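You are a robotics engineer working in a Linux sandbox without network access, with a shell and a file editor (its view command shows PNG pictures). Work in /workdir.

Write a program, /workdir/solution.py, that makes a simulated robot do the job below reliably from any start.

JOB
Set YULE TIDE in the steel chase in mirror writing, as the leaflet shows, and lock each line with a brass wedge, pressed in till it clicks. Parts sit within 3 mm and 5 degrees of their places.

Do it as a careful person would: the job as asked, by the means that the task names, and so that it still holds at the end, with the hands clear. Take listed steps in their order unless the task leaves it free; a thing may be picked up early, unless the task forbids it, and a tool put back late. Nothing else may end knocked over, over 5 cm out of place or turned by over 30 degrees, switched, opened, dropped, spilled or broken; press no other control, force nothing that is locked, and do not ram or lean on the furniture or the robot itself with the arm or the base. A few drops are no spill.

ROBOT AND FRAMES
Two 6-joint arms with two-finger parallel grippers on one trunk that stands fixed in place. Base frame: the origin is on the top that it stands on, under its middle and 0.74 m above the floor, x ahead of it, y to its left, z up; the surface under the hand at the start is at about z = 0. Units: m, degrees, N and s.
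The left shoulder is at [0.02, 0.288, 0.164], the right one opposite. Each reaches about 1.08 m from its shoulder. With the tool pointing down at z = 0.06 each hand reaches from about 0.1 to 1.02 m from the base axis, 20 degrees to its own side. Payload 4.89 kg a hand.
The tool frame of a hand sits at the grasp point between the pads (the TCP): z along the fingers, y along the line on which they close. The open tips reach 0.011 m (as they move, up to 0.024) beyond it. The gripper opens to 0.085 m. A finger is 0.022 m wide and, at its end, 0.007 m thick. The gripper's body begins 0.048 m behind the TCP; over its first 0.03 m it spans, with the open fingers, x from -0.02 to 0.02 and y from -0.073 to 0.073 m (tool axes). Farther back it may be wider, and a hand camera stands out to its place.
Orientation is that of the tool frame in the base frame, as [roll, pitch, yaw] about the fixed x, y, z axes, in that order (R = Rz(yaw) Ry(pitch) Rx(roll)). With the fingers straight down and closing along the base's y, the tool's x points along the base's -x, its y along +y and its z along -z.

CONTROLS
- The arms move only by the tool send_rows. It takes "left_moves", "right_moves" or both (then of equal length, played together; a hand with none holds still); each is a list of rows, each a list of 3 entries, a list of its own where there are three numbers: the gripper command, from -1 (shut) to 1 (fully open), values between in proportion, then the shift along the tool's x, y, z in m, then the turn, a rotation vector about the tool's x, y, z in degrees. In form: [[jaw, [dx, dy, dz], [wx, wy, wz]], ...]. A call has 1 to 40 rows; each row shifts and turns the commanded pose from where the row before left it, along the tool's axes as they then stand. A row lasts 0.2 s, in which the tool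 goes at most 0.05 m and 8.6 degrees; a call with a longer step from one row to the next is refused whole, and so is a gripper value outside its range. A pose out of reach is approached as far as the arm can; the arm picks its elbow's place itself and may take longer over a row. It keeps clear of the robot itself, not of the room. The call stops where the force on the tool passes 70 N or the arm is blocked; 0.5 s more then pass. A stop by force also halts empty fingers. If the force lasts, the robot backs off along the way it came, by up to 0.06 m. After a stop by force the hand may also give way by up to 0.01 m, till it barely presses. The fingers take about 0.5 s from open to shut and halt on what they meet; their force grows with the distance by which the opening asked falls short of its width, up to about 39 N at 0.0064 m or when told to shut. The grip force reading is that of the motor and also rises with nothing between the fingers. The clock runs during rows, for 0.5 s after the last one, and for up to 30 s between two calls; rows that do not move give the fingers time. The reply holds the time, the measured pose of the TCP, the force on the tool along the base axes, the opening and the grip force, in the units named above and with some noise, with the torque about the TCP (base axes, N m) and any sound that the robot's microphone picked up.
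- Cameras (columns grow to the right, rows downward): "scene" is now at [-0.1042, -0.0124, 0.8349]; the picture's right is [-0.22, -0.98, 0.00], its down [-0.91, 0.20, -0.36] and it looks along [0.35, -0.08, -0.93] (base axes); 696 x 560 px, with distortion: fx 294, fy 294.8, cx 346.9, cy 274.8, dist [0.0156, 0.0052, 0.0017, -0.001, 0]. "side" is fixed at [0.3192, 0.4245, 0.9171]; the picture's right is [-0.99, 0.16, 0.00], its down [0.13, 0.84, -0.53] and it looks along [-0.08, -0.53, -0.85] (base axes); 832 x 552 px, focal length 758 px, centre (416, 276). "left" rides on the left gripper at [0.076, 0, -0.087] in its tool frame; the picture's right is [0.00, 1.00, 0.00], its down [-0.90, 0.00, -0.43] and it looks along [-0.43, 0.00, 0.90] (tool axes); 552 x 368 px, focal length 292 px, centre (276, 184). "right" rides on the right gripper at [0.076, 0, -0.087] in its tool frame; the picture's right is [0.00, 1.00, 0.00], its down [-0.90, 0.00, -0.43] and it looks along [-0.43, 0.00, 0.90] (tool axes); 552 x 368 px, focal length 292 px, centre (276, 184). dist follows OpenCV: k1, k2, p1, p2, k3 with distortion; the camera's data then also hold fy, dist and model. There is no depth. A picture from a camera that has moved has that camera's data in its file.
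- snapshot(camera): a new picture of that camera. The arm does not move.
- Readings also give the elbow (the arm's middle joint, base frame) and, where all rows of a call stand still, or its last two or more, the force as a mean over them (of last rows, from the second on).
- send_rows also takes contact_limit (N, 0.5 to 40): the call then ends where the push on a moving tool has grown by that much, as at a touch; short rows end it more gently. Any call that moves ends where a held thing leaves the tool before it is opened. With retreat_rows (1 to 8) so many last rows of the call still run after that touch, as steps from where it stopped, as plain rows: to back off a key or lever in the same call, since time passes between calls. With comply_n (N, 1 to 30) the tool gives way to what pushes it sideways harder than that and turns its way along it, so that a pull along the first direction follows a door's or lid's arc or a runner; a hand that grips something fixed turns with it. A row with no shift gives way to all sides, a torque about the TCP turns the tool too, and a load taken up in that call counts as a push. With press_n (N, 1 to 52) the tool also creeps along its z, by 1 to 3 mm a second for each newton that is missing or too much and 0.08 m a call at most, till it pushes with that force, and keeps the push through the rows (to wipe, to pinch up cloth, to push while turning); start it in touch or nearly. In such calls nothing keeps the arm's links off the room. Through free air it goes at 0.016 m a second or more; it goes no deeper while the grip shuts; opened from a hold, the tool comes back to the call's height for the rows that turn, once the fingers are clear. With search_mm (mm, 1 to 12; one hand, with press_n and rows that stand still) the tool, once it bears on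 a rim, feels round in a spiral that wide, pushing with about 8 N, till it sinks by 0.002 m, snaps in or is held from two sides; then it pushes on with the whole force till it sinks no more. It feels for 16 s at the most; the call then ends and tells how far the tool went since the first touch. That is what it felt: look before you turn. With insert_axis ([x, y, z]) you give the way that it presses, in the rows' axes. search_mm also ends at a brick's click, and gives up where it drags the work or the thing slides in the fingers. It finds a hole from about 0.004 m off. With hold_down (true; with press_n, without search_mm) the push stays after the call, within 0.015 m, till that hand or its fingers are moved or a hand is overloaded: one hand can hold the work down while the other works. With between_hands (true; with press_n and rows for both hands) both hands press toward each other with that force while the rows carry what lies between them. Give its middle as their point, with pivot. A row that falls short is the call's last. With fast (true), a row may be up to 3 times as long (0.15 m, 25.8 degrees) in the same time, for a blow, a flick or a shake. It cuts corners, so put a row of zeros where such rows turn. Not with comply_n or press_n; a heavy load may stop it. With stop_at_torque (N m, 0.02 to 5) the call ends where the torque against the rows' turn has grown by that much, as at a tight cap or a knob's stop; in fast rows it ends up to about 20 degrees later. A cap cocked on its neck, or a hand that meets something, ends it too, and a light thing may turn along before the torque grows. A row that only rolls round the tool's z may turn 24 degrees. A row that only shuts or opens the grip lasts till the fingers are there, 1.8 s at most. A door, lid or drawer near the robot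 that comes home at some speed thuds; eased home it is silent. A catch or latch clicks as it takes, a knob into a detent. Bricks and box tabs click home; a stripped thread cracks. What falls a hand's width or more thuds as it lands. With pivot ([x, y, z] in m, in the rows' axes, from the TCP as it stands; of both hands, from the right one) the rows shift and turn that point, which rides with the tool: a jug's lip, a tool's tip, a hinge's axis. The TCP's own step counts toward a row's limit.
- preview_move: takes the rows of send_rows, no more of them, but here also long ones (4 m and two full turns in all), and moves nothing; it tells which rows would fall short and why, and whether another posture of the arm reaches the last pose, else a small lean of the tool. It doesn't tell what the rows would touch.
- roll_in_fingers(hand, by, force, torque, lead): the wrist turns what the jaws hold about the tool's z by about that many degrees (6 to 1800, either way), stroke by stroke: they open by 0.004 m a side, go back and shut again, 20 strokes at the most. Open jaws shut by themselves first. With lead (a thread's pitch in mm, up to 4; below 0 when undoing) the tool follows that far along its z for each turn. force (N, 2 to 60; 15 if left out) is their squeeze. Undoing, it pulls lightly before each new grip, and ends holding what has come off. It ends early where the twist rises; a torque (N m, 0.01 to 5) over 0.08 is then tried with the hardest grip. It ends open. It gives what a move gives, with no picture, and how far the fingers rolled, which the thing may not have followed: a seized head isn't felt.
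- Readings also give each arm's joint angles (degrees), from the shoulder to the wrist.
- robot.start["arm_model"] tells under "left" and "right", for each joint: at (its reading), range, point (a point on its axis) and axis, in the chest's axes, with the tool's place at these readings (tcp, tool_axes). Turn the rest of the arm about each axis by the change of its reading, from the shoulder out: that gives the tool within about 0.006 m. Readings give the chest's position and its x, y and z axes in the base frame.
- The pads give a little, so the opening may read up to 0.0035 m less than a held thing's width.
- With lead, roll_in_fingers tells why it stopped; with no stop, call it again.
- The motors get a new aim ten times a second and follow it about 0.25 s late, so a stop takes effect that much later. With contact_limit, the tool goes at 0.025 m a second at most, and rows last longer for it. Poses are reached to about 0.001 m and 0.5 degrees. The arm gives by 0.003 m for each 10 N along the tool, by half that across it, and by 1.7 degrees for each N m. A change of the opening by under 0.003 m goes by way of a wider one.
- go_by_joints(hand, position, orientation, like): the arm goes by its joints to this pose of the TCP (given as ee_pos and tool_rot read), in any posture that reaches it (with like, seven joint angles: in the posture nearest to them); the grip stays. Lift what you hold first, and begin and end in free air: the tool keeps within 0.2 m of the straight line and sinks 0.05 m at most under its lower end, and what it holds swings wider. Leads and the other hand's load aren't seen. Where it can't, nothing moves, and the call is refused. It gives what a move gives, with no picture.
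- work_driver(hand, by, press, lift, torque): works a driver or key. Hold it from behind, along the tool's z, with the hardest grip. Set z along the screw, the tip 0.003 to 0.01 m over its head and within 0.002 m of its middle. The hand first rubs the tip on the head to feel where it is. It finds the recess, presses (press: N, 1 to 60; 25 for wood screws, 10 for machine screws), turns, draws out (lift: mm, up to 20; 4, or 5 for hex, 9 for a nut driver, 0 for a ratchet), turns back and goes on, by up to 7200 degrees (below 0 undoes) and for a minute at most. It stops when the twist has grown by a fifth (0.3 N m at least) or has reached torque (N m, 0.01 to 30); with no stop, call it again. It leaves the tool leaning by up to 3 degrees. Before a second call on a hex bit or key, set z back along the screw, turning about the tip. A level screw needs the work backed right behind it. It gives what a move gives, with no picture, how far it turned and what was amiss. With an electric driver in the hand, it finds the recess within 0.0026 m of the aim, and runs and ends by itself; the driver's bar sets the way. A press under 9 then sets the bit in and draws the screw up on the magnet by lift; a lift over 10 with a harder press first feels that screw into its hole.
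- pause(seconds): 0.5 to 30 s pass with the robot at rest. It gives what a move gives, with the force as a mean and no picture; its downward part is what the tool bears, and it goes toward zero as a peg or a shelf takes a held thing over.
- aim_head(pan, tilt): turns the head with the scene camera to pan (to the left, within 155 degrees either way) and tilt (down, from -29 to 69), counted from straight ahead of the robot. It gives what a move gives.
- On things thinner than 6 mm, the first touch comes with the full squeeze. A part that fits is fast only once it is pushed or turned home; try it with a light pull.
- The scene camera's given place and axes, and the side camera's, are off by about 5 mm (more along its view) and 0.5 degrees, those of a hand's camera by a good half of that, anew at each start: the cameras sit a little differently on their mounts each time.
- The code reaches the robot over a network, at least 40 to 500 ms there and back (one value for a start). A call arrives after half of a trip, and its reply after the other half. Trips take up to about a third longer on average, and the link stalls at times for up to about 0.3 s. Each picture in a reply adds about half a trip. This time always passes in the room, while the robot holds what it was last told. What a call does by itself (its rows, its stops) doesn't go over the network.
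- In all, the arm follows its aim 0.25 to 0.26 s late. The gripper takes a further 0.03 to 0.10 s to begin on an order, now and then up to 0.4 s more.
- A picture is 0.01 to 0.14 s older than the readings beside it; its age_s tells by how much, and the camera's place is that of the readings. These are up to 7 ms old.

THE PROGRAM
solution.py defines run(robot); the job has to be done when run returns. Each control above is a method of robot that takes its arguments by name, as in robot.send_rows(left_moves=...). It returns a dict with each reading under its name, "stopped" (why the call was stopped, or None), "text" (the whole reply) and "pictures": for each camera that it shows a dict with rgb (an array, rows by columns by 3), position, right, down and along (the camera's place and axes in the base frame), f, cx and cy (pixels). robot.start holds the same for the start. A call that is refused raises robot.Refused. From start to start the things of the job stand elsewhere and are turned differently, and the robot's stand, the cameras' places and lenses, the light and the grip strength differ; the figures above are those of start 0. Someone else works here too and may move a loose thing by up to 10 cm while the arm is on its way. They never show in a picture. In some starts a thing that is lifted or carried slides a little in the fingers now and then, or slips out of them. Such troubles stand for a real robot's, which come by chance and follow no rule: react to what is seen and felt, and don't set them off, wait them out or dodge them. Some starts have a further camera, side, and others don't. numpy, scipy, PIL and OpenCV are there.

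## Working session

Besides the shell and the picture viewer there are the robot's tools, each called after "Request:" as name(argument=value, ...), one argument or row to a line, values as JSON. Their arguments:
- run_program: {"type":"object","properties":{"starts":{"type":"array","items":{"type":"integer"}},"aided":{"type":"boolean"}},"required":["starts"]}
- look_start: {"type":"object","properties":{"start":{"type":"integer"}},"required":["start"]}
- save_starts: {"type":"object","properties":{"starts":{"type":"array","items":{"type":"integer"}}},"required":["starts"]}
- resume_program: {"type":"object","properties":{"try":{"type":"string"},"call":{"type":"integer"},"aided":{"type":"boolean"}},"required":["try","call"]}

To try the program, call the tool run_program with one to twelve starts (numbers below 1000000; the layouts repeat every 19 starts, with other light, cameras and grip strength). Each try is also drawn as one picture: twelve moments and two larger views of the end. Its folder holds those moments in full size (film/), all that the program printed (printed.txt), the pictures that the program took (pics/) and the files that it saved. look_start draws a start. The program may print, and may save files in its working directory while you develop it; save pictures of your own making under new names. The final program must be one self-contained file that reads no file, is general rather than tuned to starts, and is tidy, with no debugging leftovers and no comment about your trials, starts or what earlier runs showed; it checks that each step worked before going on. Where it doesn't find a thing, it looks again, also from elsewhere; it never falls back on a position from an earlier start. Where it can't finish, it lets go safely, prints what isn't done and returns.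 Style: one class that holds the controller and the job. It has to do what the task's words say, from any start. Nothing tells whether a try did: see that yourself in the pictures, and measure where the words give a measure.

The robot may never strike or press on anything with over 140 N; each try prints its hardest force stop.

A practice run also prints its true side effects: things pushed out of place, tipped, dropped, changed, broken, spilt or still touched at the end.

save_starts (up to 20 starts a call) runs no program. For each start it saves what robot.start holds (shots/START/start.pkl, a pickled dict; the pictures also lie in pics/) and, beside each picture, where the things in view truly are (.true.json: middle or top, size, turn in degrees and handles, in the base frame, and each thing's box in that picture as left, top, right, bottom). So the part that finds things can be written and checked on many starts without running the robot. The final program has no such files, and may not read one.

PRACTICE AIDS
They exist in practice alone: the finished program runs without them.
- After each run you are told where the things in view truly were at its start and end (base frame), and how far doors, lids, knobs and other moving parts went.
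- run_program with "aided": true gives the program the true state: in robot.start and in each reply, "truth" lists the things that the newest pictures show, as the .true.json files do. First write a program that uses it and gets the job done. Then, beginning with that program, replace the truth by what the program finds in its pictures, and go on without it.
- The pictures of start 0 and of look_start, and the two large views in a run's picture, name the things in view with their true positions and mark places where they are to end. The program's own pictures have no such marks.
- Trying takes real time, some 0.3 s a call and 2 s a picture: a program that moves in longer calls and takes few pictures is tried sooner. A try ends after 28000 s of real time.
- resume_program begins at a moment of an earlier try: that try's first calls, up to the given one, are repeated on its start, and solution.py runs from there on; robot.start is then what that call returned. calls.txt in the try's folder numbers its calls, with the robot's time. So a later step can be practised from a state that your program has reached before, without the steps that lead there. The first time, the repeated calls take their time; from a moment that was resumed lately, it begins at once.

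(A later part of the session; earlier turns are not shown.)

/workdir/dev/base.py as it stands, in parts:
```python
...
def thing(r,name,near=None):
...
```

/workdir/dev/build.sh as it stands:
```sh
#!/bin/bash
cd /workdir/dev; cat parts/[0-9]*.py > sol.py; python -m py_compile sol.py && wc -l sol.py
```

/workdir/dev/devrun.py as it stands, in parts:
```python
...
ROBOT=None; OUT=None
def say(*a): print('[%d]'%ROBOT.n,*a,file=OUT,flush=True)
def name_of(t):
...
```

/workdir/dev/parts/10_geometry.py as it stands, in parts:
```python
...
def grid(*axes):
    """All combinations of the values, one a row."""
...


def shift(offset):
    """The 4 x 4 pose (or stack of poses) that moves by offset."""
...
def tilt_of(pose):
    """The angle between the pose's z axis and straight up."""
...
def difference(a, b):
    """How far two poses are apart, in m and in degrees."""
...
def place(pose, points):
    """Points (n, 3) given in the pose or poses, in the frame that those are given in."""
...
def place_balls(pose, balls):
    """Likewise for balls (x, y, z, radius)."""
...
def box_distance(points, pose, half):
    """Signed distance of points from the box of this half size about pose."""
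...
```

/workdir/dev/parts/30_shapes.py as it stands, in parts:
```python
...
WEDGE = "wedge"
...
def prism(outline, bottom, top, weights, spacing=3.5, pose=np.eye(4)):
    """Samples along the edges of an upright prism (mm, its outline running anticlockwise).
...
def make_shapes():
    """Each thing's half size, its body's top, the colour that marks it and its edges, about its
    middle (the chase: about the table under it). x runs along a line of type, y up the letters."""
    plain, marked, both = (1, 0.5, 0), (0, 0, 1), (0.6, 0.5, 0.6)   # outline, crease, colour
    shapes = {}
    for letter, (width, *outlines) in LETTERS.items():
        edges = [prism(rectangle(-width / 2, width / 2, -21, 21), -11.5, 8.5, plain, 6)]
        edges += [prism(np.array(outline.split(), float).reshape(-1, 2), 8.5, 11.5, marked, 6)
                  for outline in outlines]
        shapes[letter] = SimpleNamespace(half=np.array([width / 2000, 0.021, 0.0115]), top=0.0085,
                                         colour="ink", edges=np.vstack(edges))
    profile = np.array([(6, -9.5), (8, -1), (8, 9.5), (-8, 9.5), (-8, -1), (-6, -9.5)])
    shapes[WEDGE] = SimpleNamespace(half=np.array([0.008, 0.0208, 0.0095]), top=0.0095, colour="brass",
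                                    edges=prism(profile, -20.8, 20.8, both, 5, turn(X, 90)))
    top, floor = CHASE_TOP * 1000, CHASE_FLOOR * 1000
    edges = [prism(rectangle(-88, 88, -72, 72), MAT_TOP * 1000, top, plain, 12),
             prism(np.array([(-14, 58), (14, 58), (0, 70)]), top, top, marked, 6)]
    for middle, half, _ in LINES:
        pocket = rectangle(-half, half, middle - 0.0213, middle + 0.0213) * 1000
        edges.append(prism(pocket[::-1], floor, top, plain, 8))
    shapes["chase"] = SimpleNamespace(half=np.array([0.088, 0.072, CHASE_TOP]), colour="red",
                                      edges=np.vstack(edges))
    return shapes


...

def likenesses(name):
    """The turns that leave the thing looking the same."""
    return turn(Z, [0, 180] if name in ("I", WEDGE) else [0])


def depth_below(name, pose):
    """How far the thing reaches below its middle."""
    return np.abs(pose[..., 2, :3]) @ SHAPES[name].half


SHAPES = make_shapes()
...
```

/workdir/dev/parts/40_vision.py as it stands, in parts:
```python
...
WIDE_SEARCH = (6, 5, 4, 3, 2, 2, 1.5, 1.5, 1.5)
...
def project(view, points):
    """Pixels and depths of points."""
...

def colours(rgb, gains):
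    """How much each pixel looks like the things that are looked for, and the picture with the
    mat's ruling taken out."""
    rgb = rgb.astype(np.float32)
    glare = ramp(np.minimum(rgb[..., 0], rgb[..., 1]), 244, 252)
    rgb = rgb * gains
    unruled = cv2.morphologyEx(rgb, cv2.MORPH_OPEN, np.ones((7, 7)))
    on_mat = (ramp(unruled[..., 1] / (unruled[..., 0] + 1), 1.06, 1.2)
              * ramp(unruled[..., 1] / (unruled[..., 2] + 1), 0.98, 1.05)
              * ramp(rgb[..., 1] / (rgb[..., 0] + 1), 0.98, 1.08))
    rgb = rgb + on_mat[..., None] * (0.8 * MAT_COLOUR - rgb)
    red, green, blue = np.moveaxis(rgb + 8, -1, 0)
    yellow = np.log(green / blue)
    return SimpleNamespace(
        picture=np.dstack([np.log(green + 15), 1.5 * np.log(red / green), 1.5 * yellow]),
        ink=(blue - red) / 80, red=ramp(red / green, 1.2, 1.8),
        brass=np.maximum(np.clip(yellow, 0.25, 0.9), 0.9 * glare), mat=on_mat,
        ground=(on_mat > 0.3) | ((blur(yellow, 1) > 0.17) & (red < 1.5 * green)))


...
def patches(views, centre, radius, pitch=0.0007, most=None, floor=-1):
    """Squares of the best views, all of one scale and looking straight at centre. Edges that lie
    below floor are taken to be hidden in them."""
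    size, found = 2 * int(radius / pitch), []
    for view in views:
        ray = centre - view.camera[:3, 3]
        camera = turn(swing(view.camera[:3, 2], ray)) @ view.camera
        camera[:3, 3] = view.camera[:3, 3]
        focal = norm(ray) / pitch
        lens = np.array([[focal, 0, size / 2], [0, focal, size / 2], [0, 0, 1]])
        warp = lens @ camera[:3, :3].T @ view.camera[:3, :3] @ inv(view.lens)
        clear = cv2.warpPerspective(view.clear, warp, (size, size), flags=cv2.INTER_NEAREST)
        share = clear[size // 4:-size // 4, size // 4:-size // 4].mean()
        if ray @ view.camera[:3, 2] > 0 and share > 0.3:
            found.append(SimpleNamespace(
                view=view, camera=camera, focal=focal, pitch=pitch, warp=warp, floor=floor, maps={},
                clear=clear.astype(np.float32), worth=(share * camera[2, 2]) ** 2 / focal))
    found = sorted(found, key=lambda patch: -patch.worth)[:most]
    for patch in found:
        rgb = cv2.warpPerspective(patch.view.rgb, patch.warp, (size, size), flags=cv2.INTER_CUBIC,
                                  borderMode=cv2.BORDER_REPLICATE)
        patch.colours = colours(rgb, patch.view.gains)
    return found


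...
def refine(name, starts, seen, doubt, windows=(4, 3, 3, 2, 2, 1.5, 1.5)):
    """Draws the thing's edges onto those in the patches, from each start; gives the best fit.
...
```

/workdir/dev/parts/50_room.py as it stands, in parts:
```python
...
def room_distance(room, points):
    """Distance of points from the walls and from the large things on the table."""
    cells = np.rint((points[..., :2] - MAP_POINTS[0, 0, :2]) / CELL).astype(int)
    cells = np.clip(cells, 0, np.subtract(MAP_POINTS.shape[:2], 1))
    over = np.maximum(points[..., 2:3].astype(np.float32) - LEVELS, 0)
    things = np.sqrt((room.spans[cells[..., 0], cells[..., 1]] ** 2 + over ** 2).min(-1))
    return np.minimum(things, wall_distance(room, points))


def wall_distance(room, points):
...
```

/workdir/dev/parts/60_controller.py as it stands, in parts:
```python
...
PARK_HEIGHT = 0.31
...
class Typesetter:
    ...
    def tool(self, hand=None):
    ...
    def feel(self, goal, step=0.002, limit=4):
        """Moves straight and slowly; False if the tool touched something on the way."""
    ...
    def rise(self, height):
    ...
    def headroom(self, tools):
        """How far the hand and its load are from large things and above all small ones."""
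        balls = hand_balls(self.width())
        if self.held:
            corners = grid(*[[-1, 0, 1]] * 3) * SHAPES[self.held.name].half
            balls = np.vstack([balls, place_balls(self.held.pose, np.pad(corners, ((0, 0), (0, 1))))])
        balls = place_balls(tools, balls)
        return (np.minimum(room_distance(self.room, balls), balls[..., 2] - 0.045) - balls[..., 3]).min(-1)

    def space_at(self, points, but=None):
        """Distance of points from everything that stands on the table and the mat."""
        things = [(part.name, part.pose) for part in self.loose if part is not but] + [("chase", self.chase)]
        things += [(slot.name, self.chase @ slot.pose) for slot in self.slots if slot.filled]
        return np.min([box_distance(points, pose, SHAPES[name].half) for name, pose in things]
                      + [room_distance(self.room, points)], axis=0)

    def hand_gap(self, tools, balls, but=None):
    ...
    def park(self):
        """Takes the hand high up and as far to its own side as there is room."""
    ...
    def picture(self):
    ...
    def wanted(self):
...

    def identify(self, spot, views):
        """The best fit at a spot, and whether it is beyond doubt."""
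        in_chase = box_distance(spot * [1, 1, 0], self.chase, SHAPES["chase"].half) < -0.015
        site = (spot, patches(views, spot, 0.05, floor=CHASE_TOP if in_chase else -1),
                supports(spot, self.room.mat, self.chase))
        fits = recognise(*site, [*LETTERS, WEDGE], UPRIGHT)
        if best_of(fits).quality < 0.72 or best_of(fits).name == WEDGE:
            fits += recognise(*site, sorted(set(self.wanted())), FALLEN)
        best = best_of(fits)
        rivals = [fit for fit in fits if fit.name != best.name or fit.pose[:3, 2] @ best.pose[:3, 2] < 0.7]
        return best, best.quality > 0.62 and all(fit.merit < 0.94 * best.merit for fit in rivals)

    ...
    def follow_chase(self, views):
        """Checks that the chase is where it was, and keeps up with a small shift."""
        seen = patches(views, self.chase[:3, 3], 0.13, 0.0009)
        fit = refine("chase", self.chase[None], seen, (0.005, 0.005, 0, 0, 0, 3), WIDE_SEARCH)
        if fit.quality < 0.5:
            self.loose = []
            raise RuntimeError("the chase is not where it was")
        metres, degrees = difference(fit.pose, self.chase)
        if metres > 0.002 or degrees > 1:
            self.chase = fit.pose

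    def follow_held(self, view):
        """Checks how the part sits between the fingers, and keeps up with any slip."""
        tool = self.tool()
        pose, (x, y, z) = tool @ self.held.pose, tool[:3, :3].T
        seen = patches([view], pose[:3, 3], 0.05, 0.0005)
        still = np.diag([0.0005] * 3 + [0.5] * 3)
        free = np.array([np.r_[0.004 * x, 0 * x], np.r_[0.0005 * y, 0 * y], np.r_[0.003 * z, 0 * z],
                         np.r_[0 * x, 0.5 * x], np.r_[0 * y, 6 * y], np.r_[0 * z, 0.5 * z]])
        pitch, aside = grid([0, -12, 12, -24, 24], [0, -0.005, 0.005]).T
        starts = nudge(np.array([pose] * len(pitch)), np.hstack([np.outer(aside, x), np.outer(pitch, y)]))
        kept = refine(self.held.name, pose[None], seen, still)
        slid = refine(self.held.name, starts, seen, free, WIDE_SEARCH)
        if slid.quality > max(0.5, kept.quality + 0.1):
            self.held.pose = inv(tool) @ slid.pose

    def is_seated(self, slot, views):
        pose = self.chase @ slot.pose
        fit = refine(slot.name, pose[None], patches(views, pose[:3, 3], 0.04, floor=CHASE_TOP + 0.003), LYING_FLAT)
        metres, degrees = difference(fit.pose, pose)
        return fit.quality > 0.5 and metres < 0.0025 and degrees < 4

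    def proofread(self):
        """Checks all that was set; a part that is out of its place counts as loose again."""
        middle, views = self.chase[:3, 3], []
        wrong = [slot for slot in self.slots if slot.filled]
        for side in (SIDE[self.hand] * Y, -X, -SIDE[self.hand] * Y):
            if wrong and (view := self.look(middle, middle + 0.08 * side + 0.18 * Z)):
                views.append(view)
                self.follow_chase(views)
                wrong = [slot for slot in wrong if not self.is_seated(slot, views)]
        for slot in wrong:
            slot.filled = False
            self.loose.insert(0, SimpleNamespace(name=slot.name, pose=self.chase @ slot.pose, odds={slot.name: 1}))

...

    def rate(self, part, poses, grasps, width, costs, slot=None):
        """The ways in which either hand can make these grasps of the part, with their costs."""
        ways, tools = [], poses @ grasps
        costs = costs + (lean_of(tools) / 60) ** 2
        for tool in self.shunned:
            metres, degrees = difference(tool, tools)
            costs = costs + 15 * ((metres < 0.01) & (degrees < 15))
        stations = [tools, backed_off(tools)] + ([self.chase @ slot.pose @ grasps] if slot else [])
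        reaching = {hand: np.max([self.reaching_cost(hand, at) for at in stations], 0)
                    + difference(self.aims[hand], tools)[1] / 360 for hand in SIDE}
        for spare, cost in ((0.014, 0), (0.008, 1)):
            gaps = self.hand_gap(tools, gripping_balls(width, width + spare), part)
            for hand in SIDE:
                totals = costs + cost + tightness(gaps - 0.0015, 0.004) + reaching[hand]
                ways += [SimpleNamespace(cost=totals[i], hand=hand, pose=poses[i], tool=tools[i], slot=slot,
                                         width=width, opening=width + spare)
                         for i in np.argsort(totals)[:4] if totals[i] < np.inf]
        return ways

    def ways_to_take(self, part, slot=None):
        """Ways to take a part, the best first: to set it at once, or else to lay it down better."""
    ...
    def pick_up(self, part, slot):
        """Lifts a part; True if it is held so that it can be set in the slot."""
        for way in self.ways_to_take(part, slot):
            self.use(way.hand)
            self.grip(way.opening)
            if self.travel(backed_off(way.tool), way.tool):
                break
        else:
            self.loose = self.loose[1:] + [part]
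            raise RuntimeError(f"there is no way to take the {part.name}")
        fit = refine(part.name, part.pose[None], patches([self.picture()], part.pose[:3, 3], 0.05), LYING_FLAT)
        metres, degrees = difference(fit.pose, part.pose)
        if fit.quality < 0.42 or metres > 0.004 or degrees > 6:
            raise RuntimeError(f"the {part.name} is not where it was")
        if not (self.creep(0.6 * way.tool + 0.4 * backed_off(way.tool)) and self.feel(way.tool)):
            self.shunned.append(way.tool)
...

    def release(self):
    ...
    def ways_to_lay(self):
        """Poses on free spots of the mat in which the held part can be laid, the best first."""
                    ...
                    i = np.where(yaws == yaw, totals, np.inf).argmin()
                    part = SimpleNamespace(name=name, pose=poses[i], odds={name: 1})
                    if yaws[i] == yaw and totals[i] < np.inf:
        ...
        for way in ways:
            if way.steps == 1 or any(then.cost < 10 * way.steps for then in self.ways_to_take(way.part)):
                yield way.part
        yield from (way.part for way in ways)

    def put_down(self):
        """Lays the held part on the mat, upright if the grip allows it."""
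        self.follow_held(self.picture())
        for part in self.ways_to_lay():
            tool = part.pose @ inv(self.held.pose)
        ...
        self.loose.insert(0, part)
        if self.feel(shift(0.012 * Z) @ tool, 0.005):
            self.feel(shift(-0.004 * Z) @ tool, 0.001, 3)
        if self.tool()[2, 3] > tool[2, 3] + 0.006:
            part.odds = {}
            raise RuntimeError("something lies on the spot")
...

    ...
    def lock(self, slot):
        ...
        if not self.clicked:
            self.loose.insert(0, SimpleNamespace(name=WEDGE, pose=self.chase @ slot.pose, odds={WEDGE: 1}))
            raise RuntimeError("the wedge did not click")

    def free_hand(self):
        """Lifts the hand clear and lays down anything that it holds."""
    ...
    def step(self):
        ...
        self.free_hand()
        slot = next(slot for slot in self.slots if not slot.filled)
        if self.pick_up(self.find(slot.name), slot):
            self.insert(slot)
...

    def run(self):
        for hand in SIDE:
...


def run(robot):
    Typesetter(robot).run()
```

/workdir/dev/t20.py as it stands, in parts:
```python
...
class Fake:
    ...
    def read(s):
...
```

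View /workdir/tmp/m.png

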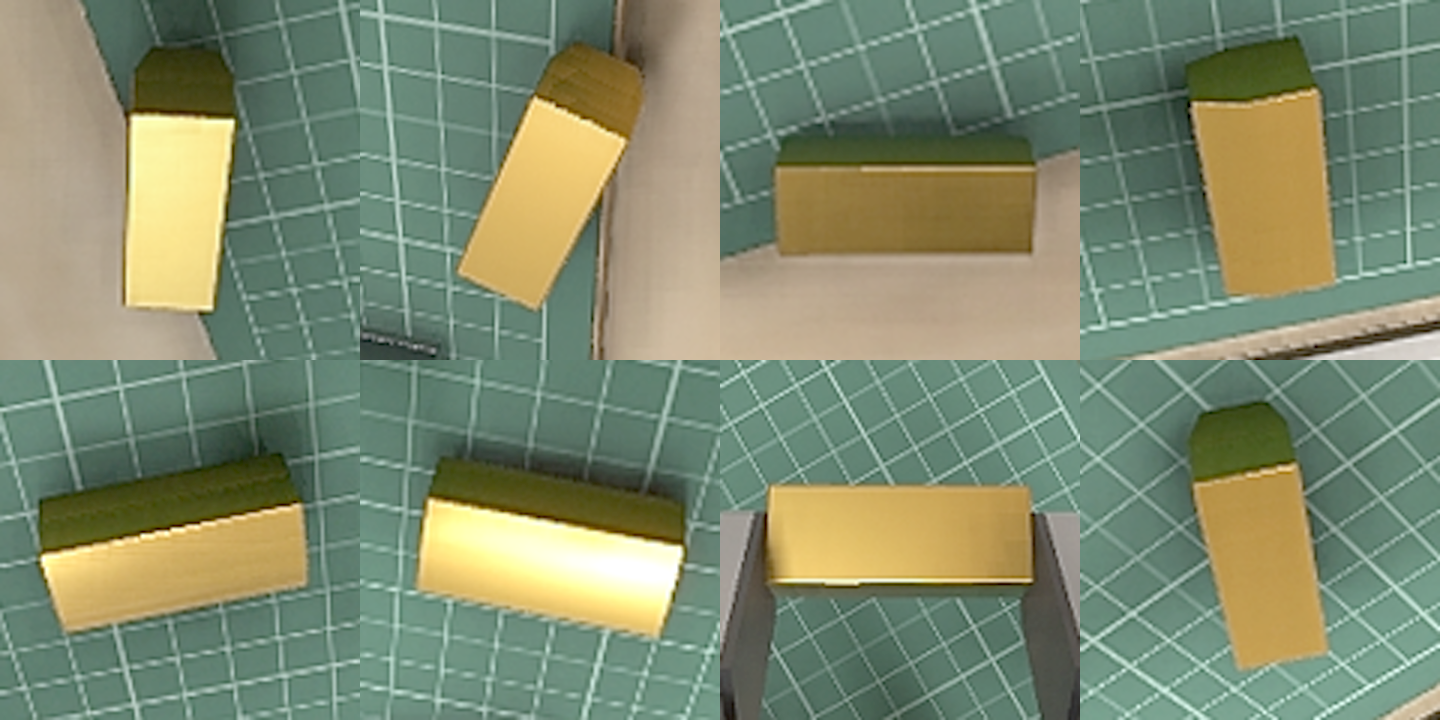

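```bash
cd /workdir/dev; cat > /tmp/ed.py <<'E'
def sub(f,*pairs):
    p='/workdir/dev/parts/'+f if not f.startswith('/') else f; s=open(p).read()
    for a,b in zip(pairs[::2],pairs[1::2]):
        assert s.count(a)==1,(f,s.count(a),a); s=s.replace(a,b)
    open(p,'w').write(s)
def between(f,a,b,new):
    p='/workdir/dev/parts/'+f if not f.startswith('/') else f; s=open(p).read()
    assert s.count(a)==1,(f,s.count(a),a); i=s.index(a); j=s.index(b,i) if b else len(s); open(p,'w').write(s[:i]+new+s[j:])
E
cp /tmp/ed.py /workdir/dev/ed.py; cat > e2.py <<'E'
from ed import *
sub('30_shapes.py','[(6, -9.5), (8, -1), (8, 9.5), (-8, 9.5), (-8, -1), (-6, -9.5)]','[(5, -9.5), (8, -2.5), (8, 9.3), (-8, 9.3), (-8, -2.5), (-5, -9.5)]',
 'prism(profile, -20.8, 20.8,','prism(profile, -20.65, 20.65,',
 'def depth_below(','''def corners_of(name):
    """The corners of the box about a thing, and the middles of its edges and faces."""
    return grid(*[[-1, 0, 1]] * 3) * SHAPES[name].half


def depth_below(''')
sub('40_vision.py','def colours(rgb, gains):','''def without(view, parts):
    """The view with these parts blanked out."""
    clear = view.clear.copy()
    for part in parts:
        pixels, depths = project(view, place(part.pose, 1.1 * corners_of(part.name)))
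        if depths.min() > 0.02:
            cv2.fillConvexPoly(clear, cv2.convexHull(pixels.astype(np.int32)), 0)
    return SimpleNamespace(**{**vars(view), "clear": clear})


def colours(rgb, gains):''',
'''        if ray @ view.camera[:3, 2] > 0 and share > 0.3:''','''        if ray @ view.camera[:3, 2] > 0 and share > 0.2:''')
sub('50_room.py','"""Distance of points from the walls and from the large things on the table."""','"""Distance of points from the large things on the table."""',
'''    things = np.sqrt((room.spans[cells[..., 0], cells[..., 1]] ** 2 + over ** 2).min(-1))
    return np.minimum(things, wall_distance(room, points))
''','''    return np.sqrt((room.spans[cells[..., 0], cells[..., 1]] ** 2 + over ** 2).min(-1))
''')
f='60_controller.py'
sub(f,'''            corners = grid(*[[-1, 0, 1]] * 3) * SHAPES[self.held.name].half
            balls = np.vstack([balls, place_balls(self.held.pose, np.pad(corners, ((0, 0), (0, 1))))])
''','''            load = place(self.held.pose, corners_of(self.held.name))
            balls = np.vstack([balls, np.column_stack([load, np.zeros(len(load))])])
''',
'''        things = [(part.name, part.pose) for part in self.loose if part is not but] + [("chase", self.chase)]
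        things += [(slot.name, self.chase @ slot.pose) for slot in self.slots if slot.filled]
        return np.min([box_distance(points, pose, SHAPES[name].half) for name, pose in things]
                      + [room_distance(self.room, points)], axis=0)
''','''        things = self.loose + self.type_set() + [Part("chase", self.chase)]
        return np.min([box_distance(points, thing.pose, SHAPES[thing.name].half) for thing in things if thing is not but]
                      + [room_distance(self.room, points)], axis=0)
''',
'''    def identify(self''','''    def type_set(self):
        return [Part(slot.name, self.chase @ slot.pose) for slot in self.slots if slot.filled]

    def identify(self''',
'''        seen = patches(views, self.chase[:3, 3], 0.13, 0.0009)
        fit = refine("chase", self.chase[None], seen, (0.005, 0.005, 0, 0, 0, 3), WIDE_SEARCH)
        if fit.quality < 0.5:
            self.loose = []
            raise RuntimeError("the chase is not where it was")
        metres, degrees = difference(fit.pose, self.chase)
        if metres > 0.002 or degrees > 1:
            self.chase = fit.pose
''','''        parts = self.type_set() + ([Part(self.held.name, self.tool() @ self.held.pose)] if self.held else [])
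        seen = patches([without(view, parts) for view in views], self.chase[:3, 3], 0.13, 0.0009)
        fit = refine("chase", self.chase[None], seen, (0.005, 0.005, 0, 0, 0, 3), WIDE_SEARCH)
        if fit.quality < 0.4 and fit.shown > 0.3:
            self.loose = []
            raise RuntimeError("the chase is not where it was")
        metres, degrees = difference(fit.pose, self.chase)
        if fit.quality > 0.75 and not self.held and (metres > 0.0025 or degrees > 1):
            self.chase = fit.pose
''',
'SimpleNamespace(name=slot.name, pose=self.chase @ slot.pose, odds={slot.name: 1})','Part(slot.name, self.chase @ slot.pose)',
'SimpleNamespace(name=name, pose=poses[i], odds={name: 1})','Part(name, poses[i])',
'SimpleNamespace(name=WEDGE, pose=self.chase @ slot.pose, odds={WEDGE: 1})','Part(WEDGE, self.chase @ slot.pose)',
'fit.quality < 0.42 or','fit.quality < 0.3 or',
'''            if way.steps == 1 or any(then.cost < 10 * way.steps for then in self.ways_to_take(way.part)):
''','''            if any(then.cost < 10 * way.steps for then in self.ways_to_take(way.part, self.next_slot())):
''',
'''    def type_set(self):''','''    def next_slot(self):
        return next(slot for slot in self.slots if not slot.filled)

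    def type_set(self):''',
'''        slot = next(slot for slot in self.slots if not slot.filled)
''','''        slot = self.next_slot()
''',
'''        self.follow_held(self.picture())
        for part in self.ways_to_lay():''','''        for part in self.ways_to_lay():''',
'''        if self.feel(shift(0.012 * Z) @ tool, 0.005):
            self.feel(shift(-0.004 * Z) @ tool, 0.001, 3)
        if self.tool()[2, 3] > tool[2, 3] + 0.006:
''','''        if self.feel(shift(0.016 * Z) @ tool, 0.005):
            self.feel(shift(-0.004 * Z) @ tool, 0.001, 3)
        if self.tool()[2, 3] > tool[2, 3] + 0.01:
''')
between(f,'    def follow_held(','    def is_seated','''    def follow_held(self, view):
        """Checks how the part sits between the fingers, and keeps up with any slip."""

''')
between(f,'    def run(self):','def run(robot)','''    def begin(self):
        for hand in SIDE:
            self.hand = hand
            self.rise(PARK_HEIGHT)
            self.parks[hand] = self.aims[hand]
        self.park()

    def withdraw(self):
        self.free_hand()
        self.park()

    def let_go(self):
        """Sets the held part down right under the hand."""
        self.feel(shift(-self.tool()[2, 3] * Z) @ self.aims[self.hand], 0.003)
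        self.release()

    def attempt(self, action):
        try:
            action()
        except (RuntimeError, self.robot.Refused) as trouble:
            print(f"Setback: {trouble}.")
            return False
        return True

    def run(self):
        setbacks = not self.attempt(self.begin)
        for _ in range(50):
            if self.wanted() and setbacks < 10:
                setbacks += not self.attempt(self.step)
        for _ in range(3):
            if self.attempt(self.withdraw):
                break
            if self.held:
                self.attempt(self.let_go)
        print(f"Not set: {', '.join(self.wanted())}." if self.wanted() else "Both lines are set and locked.")


''')
sub('30_shapes.py','def likenesses(','''def make_part(name, pose):
    """A part that is known to be what its name says."""
    return SimpleNamespace(name=name, pose=pose, odds={name: 1})


def likenesses(''')
s=open('parts/'+f).read().replace('Part(','make_part('); open('parts/'+f,'w').write(s)
sub('/workdir/dev/devrun.py','''    slot=None
    def insert''','''    def picture(s):
        v=super().picture()
        if s.held and ROBOT.truth:
            P=s.tool()@s.held.pose; T=[t for t in ROBOT.truth if name_of(t) not in(None,'chase')]
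            t=min(T,key=lambda t:norm(t['centre']-P[:3,3])); d=(t['centre']-P[:3,3])@s.tool()[:3,:3]*1e3
            if norm(d)>1.8 or abs(t['tilt']-tilt_of(P))>2.5: say('    SLID',name_of(t),d.round(1),'tilt',t['tilt'],'vs %.0f'%tilt_of(P),'yaw',t['yaw'])
        return v
    slot=None
    def insert''')
E
python e2.py && ./build.sh; grep -n "def begin" -A8 sol.py
```

```text
1361 sol.py
1323:    def begin(self):
1324-        for hand in SIDE:
1325-            self.hand = hand
1326-            self.rise(PARK_HEIGHT)
1327-            self.parks[hand] = self.aims[hand]
1328-        self.park()
1329-
1330-    def withdraw(self):
1331-        self.free_hand()
```

```bash
cd /workdir/dev; cat > e2.py <<'E'
from ed import *
sub('60_controller.py','''            self.parks[hand] = self.aims[hand]
        self.park()
''','''        for hand in SIDE:
            self.hand = hand
            self.park()
''')
E
python e2.py && ./build.sh
```

```text
1362 sol.py
```

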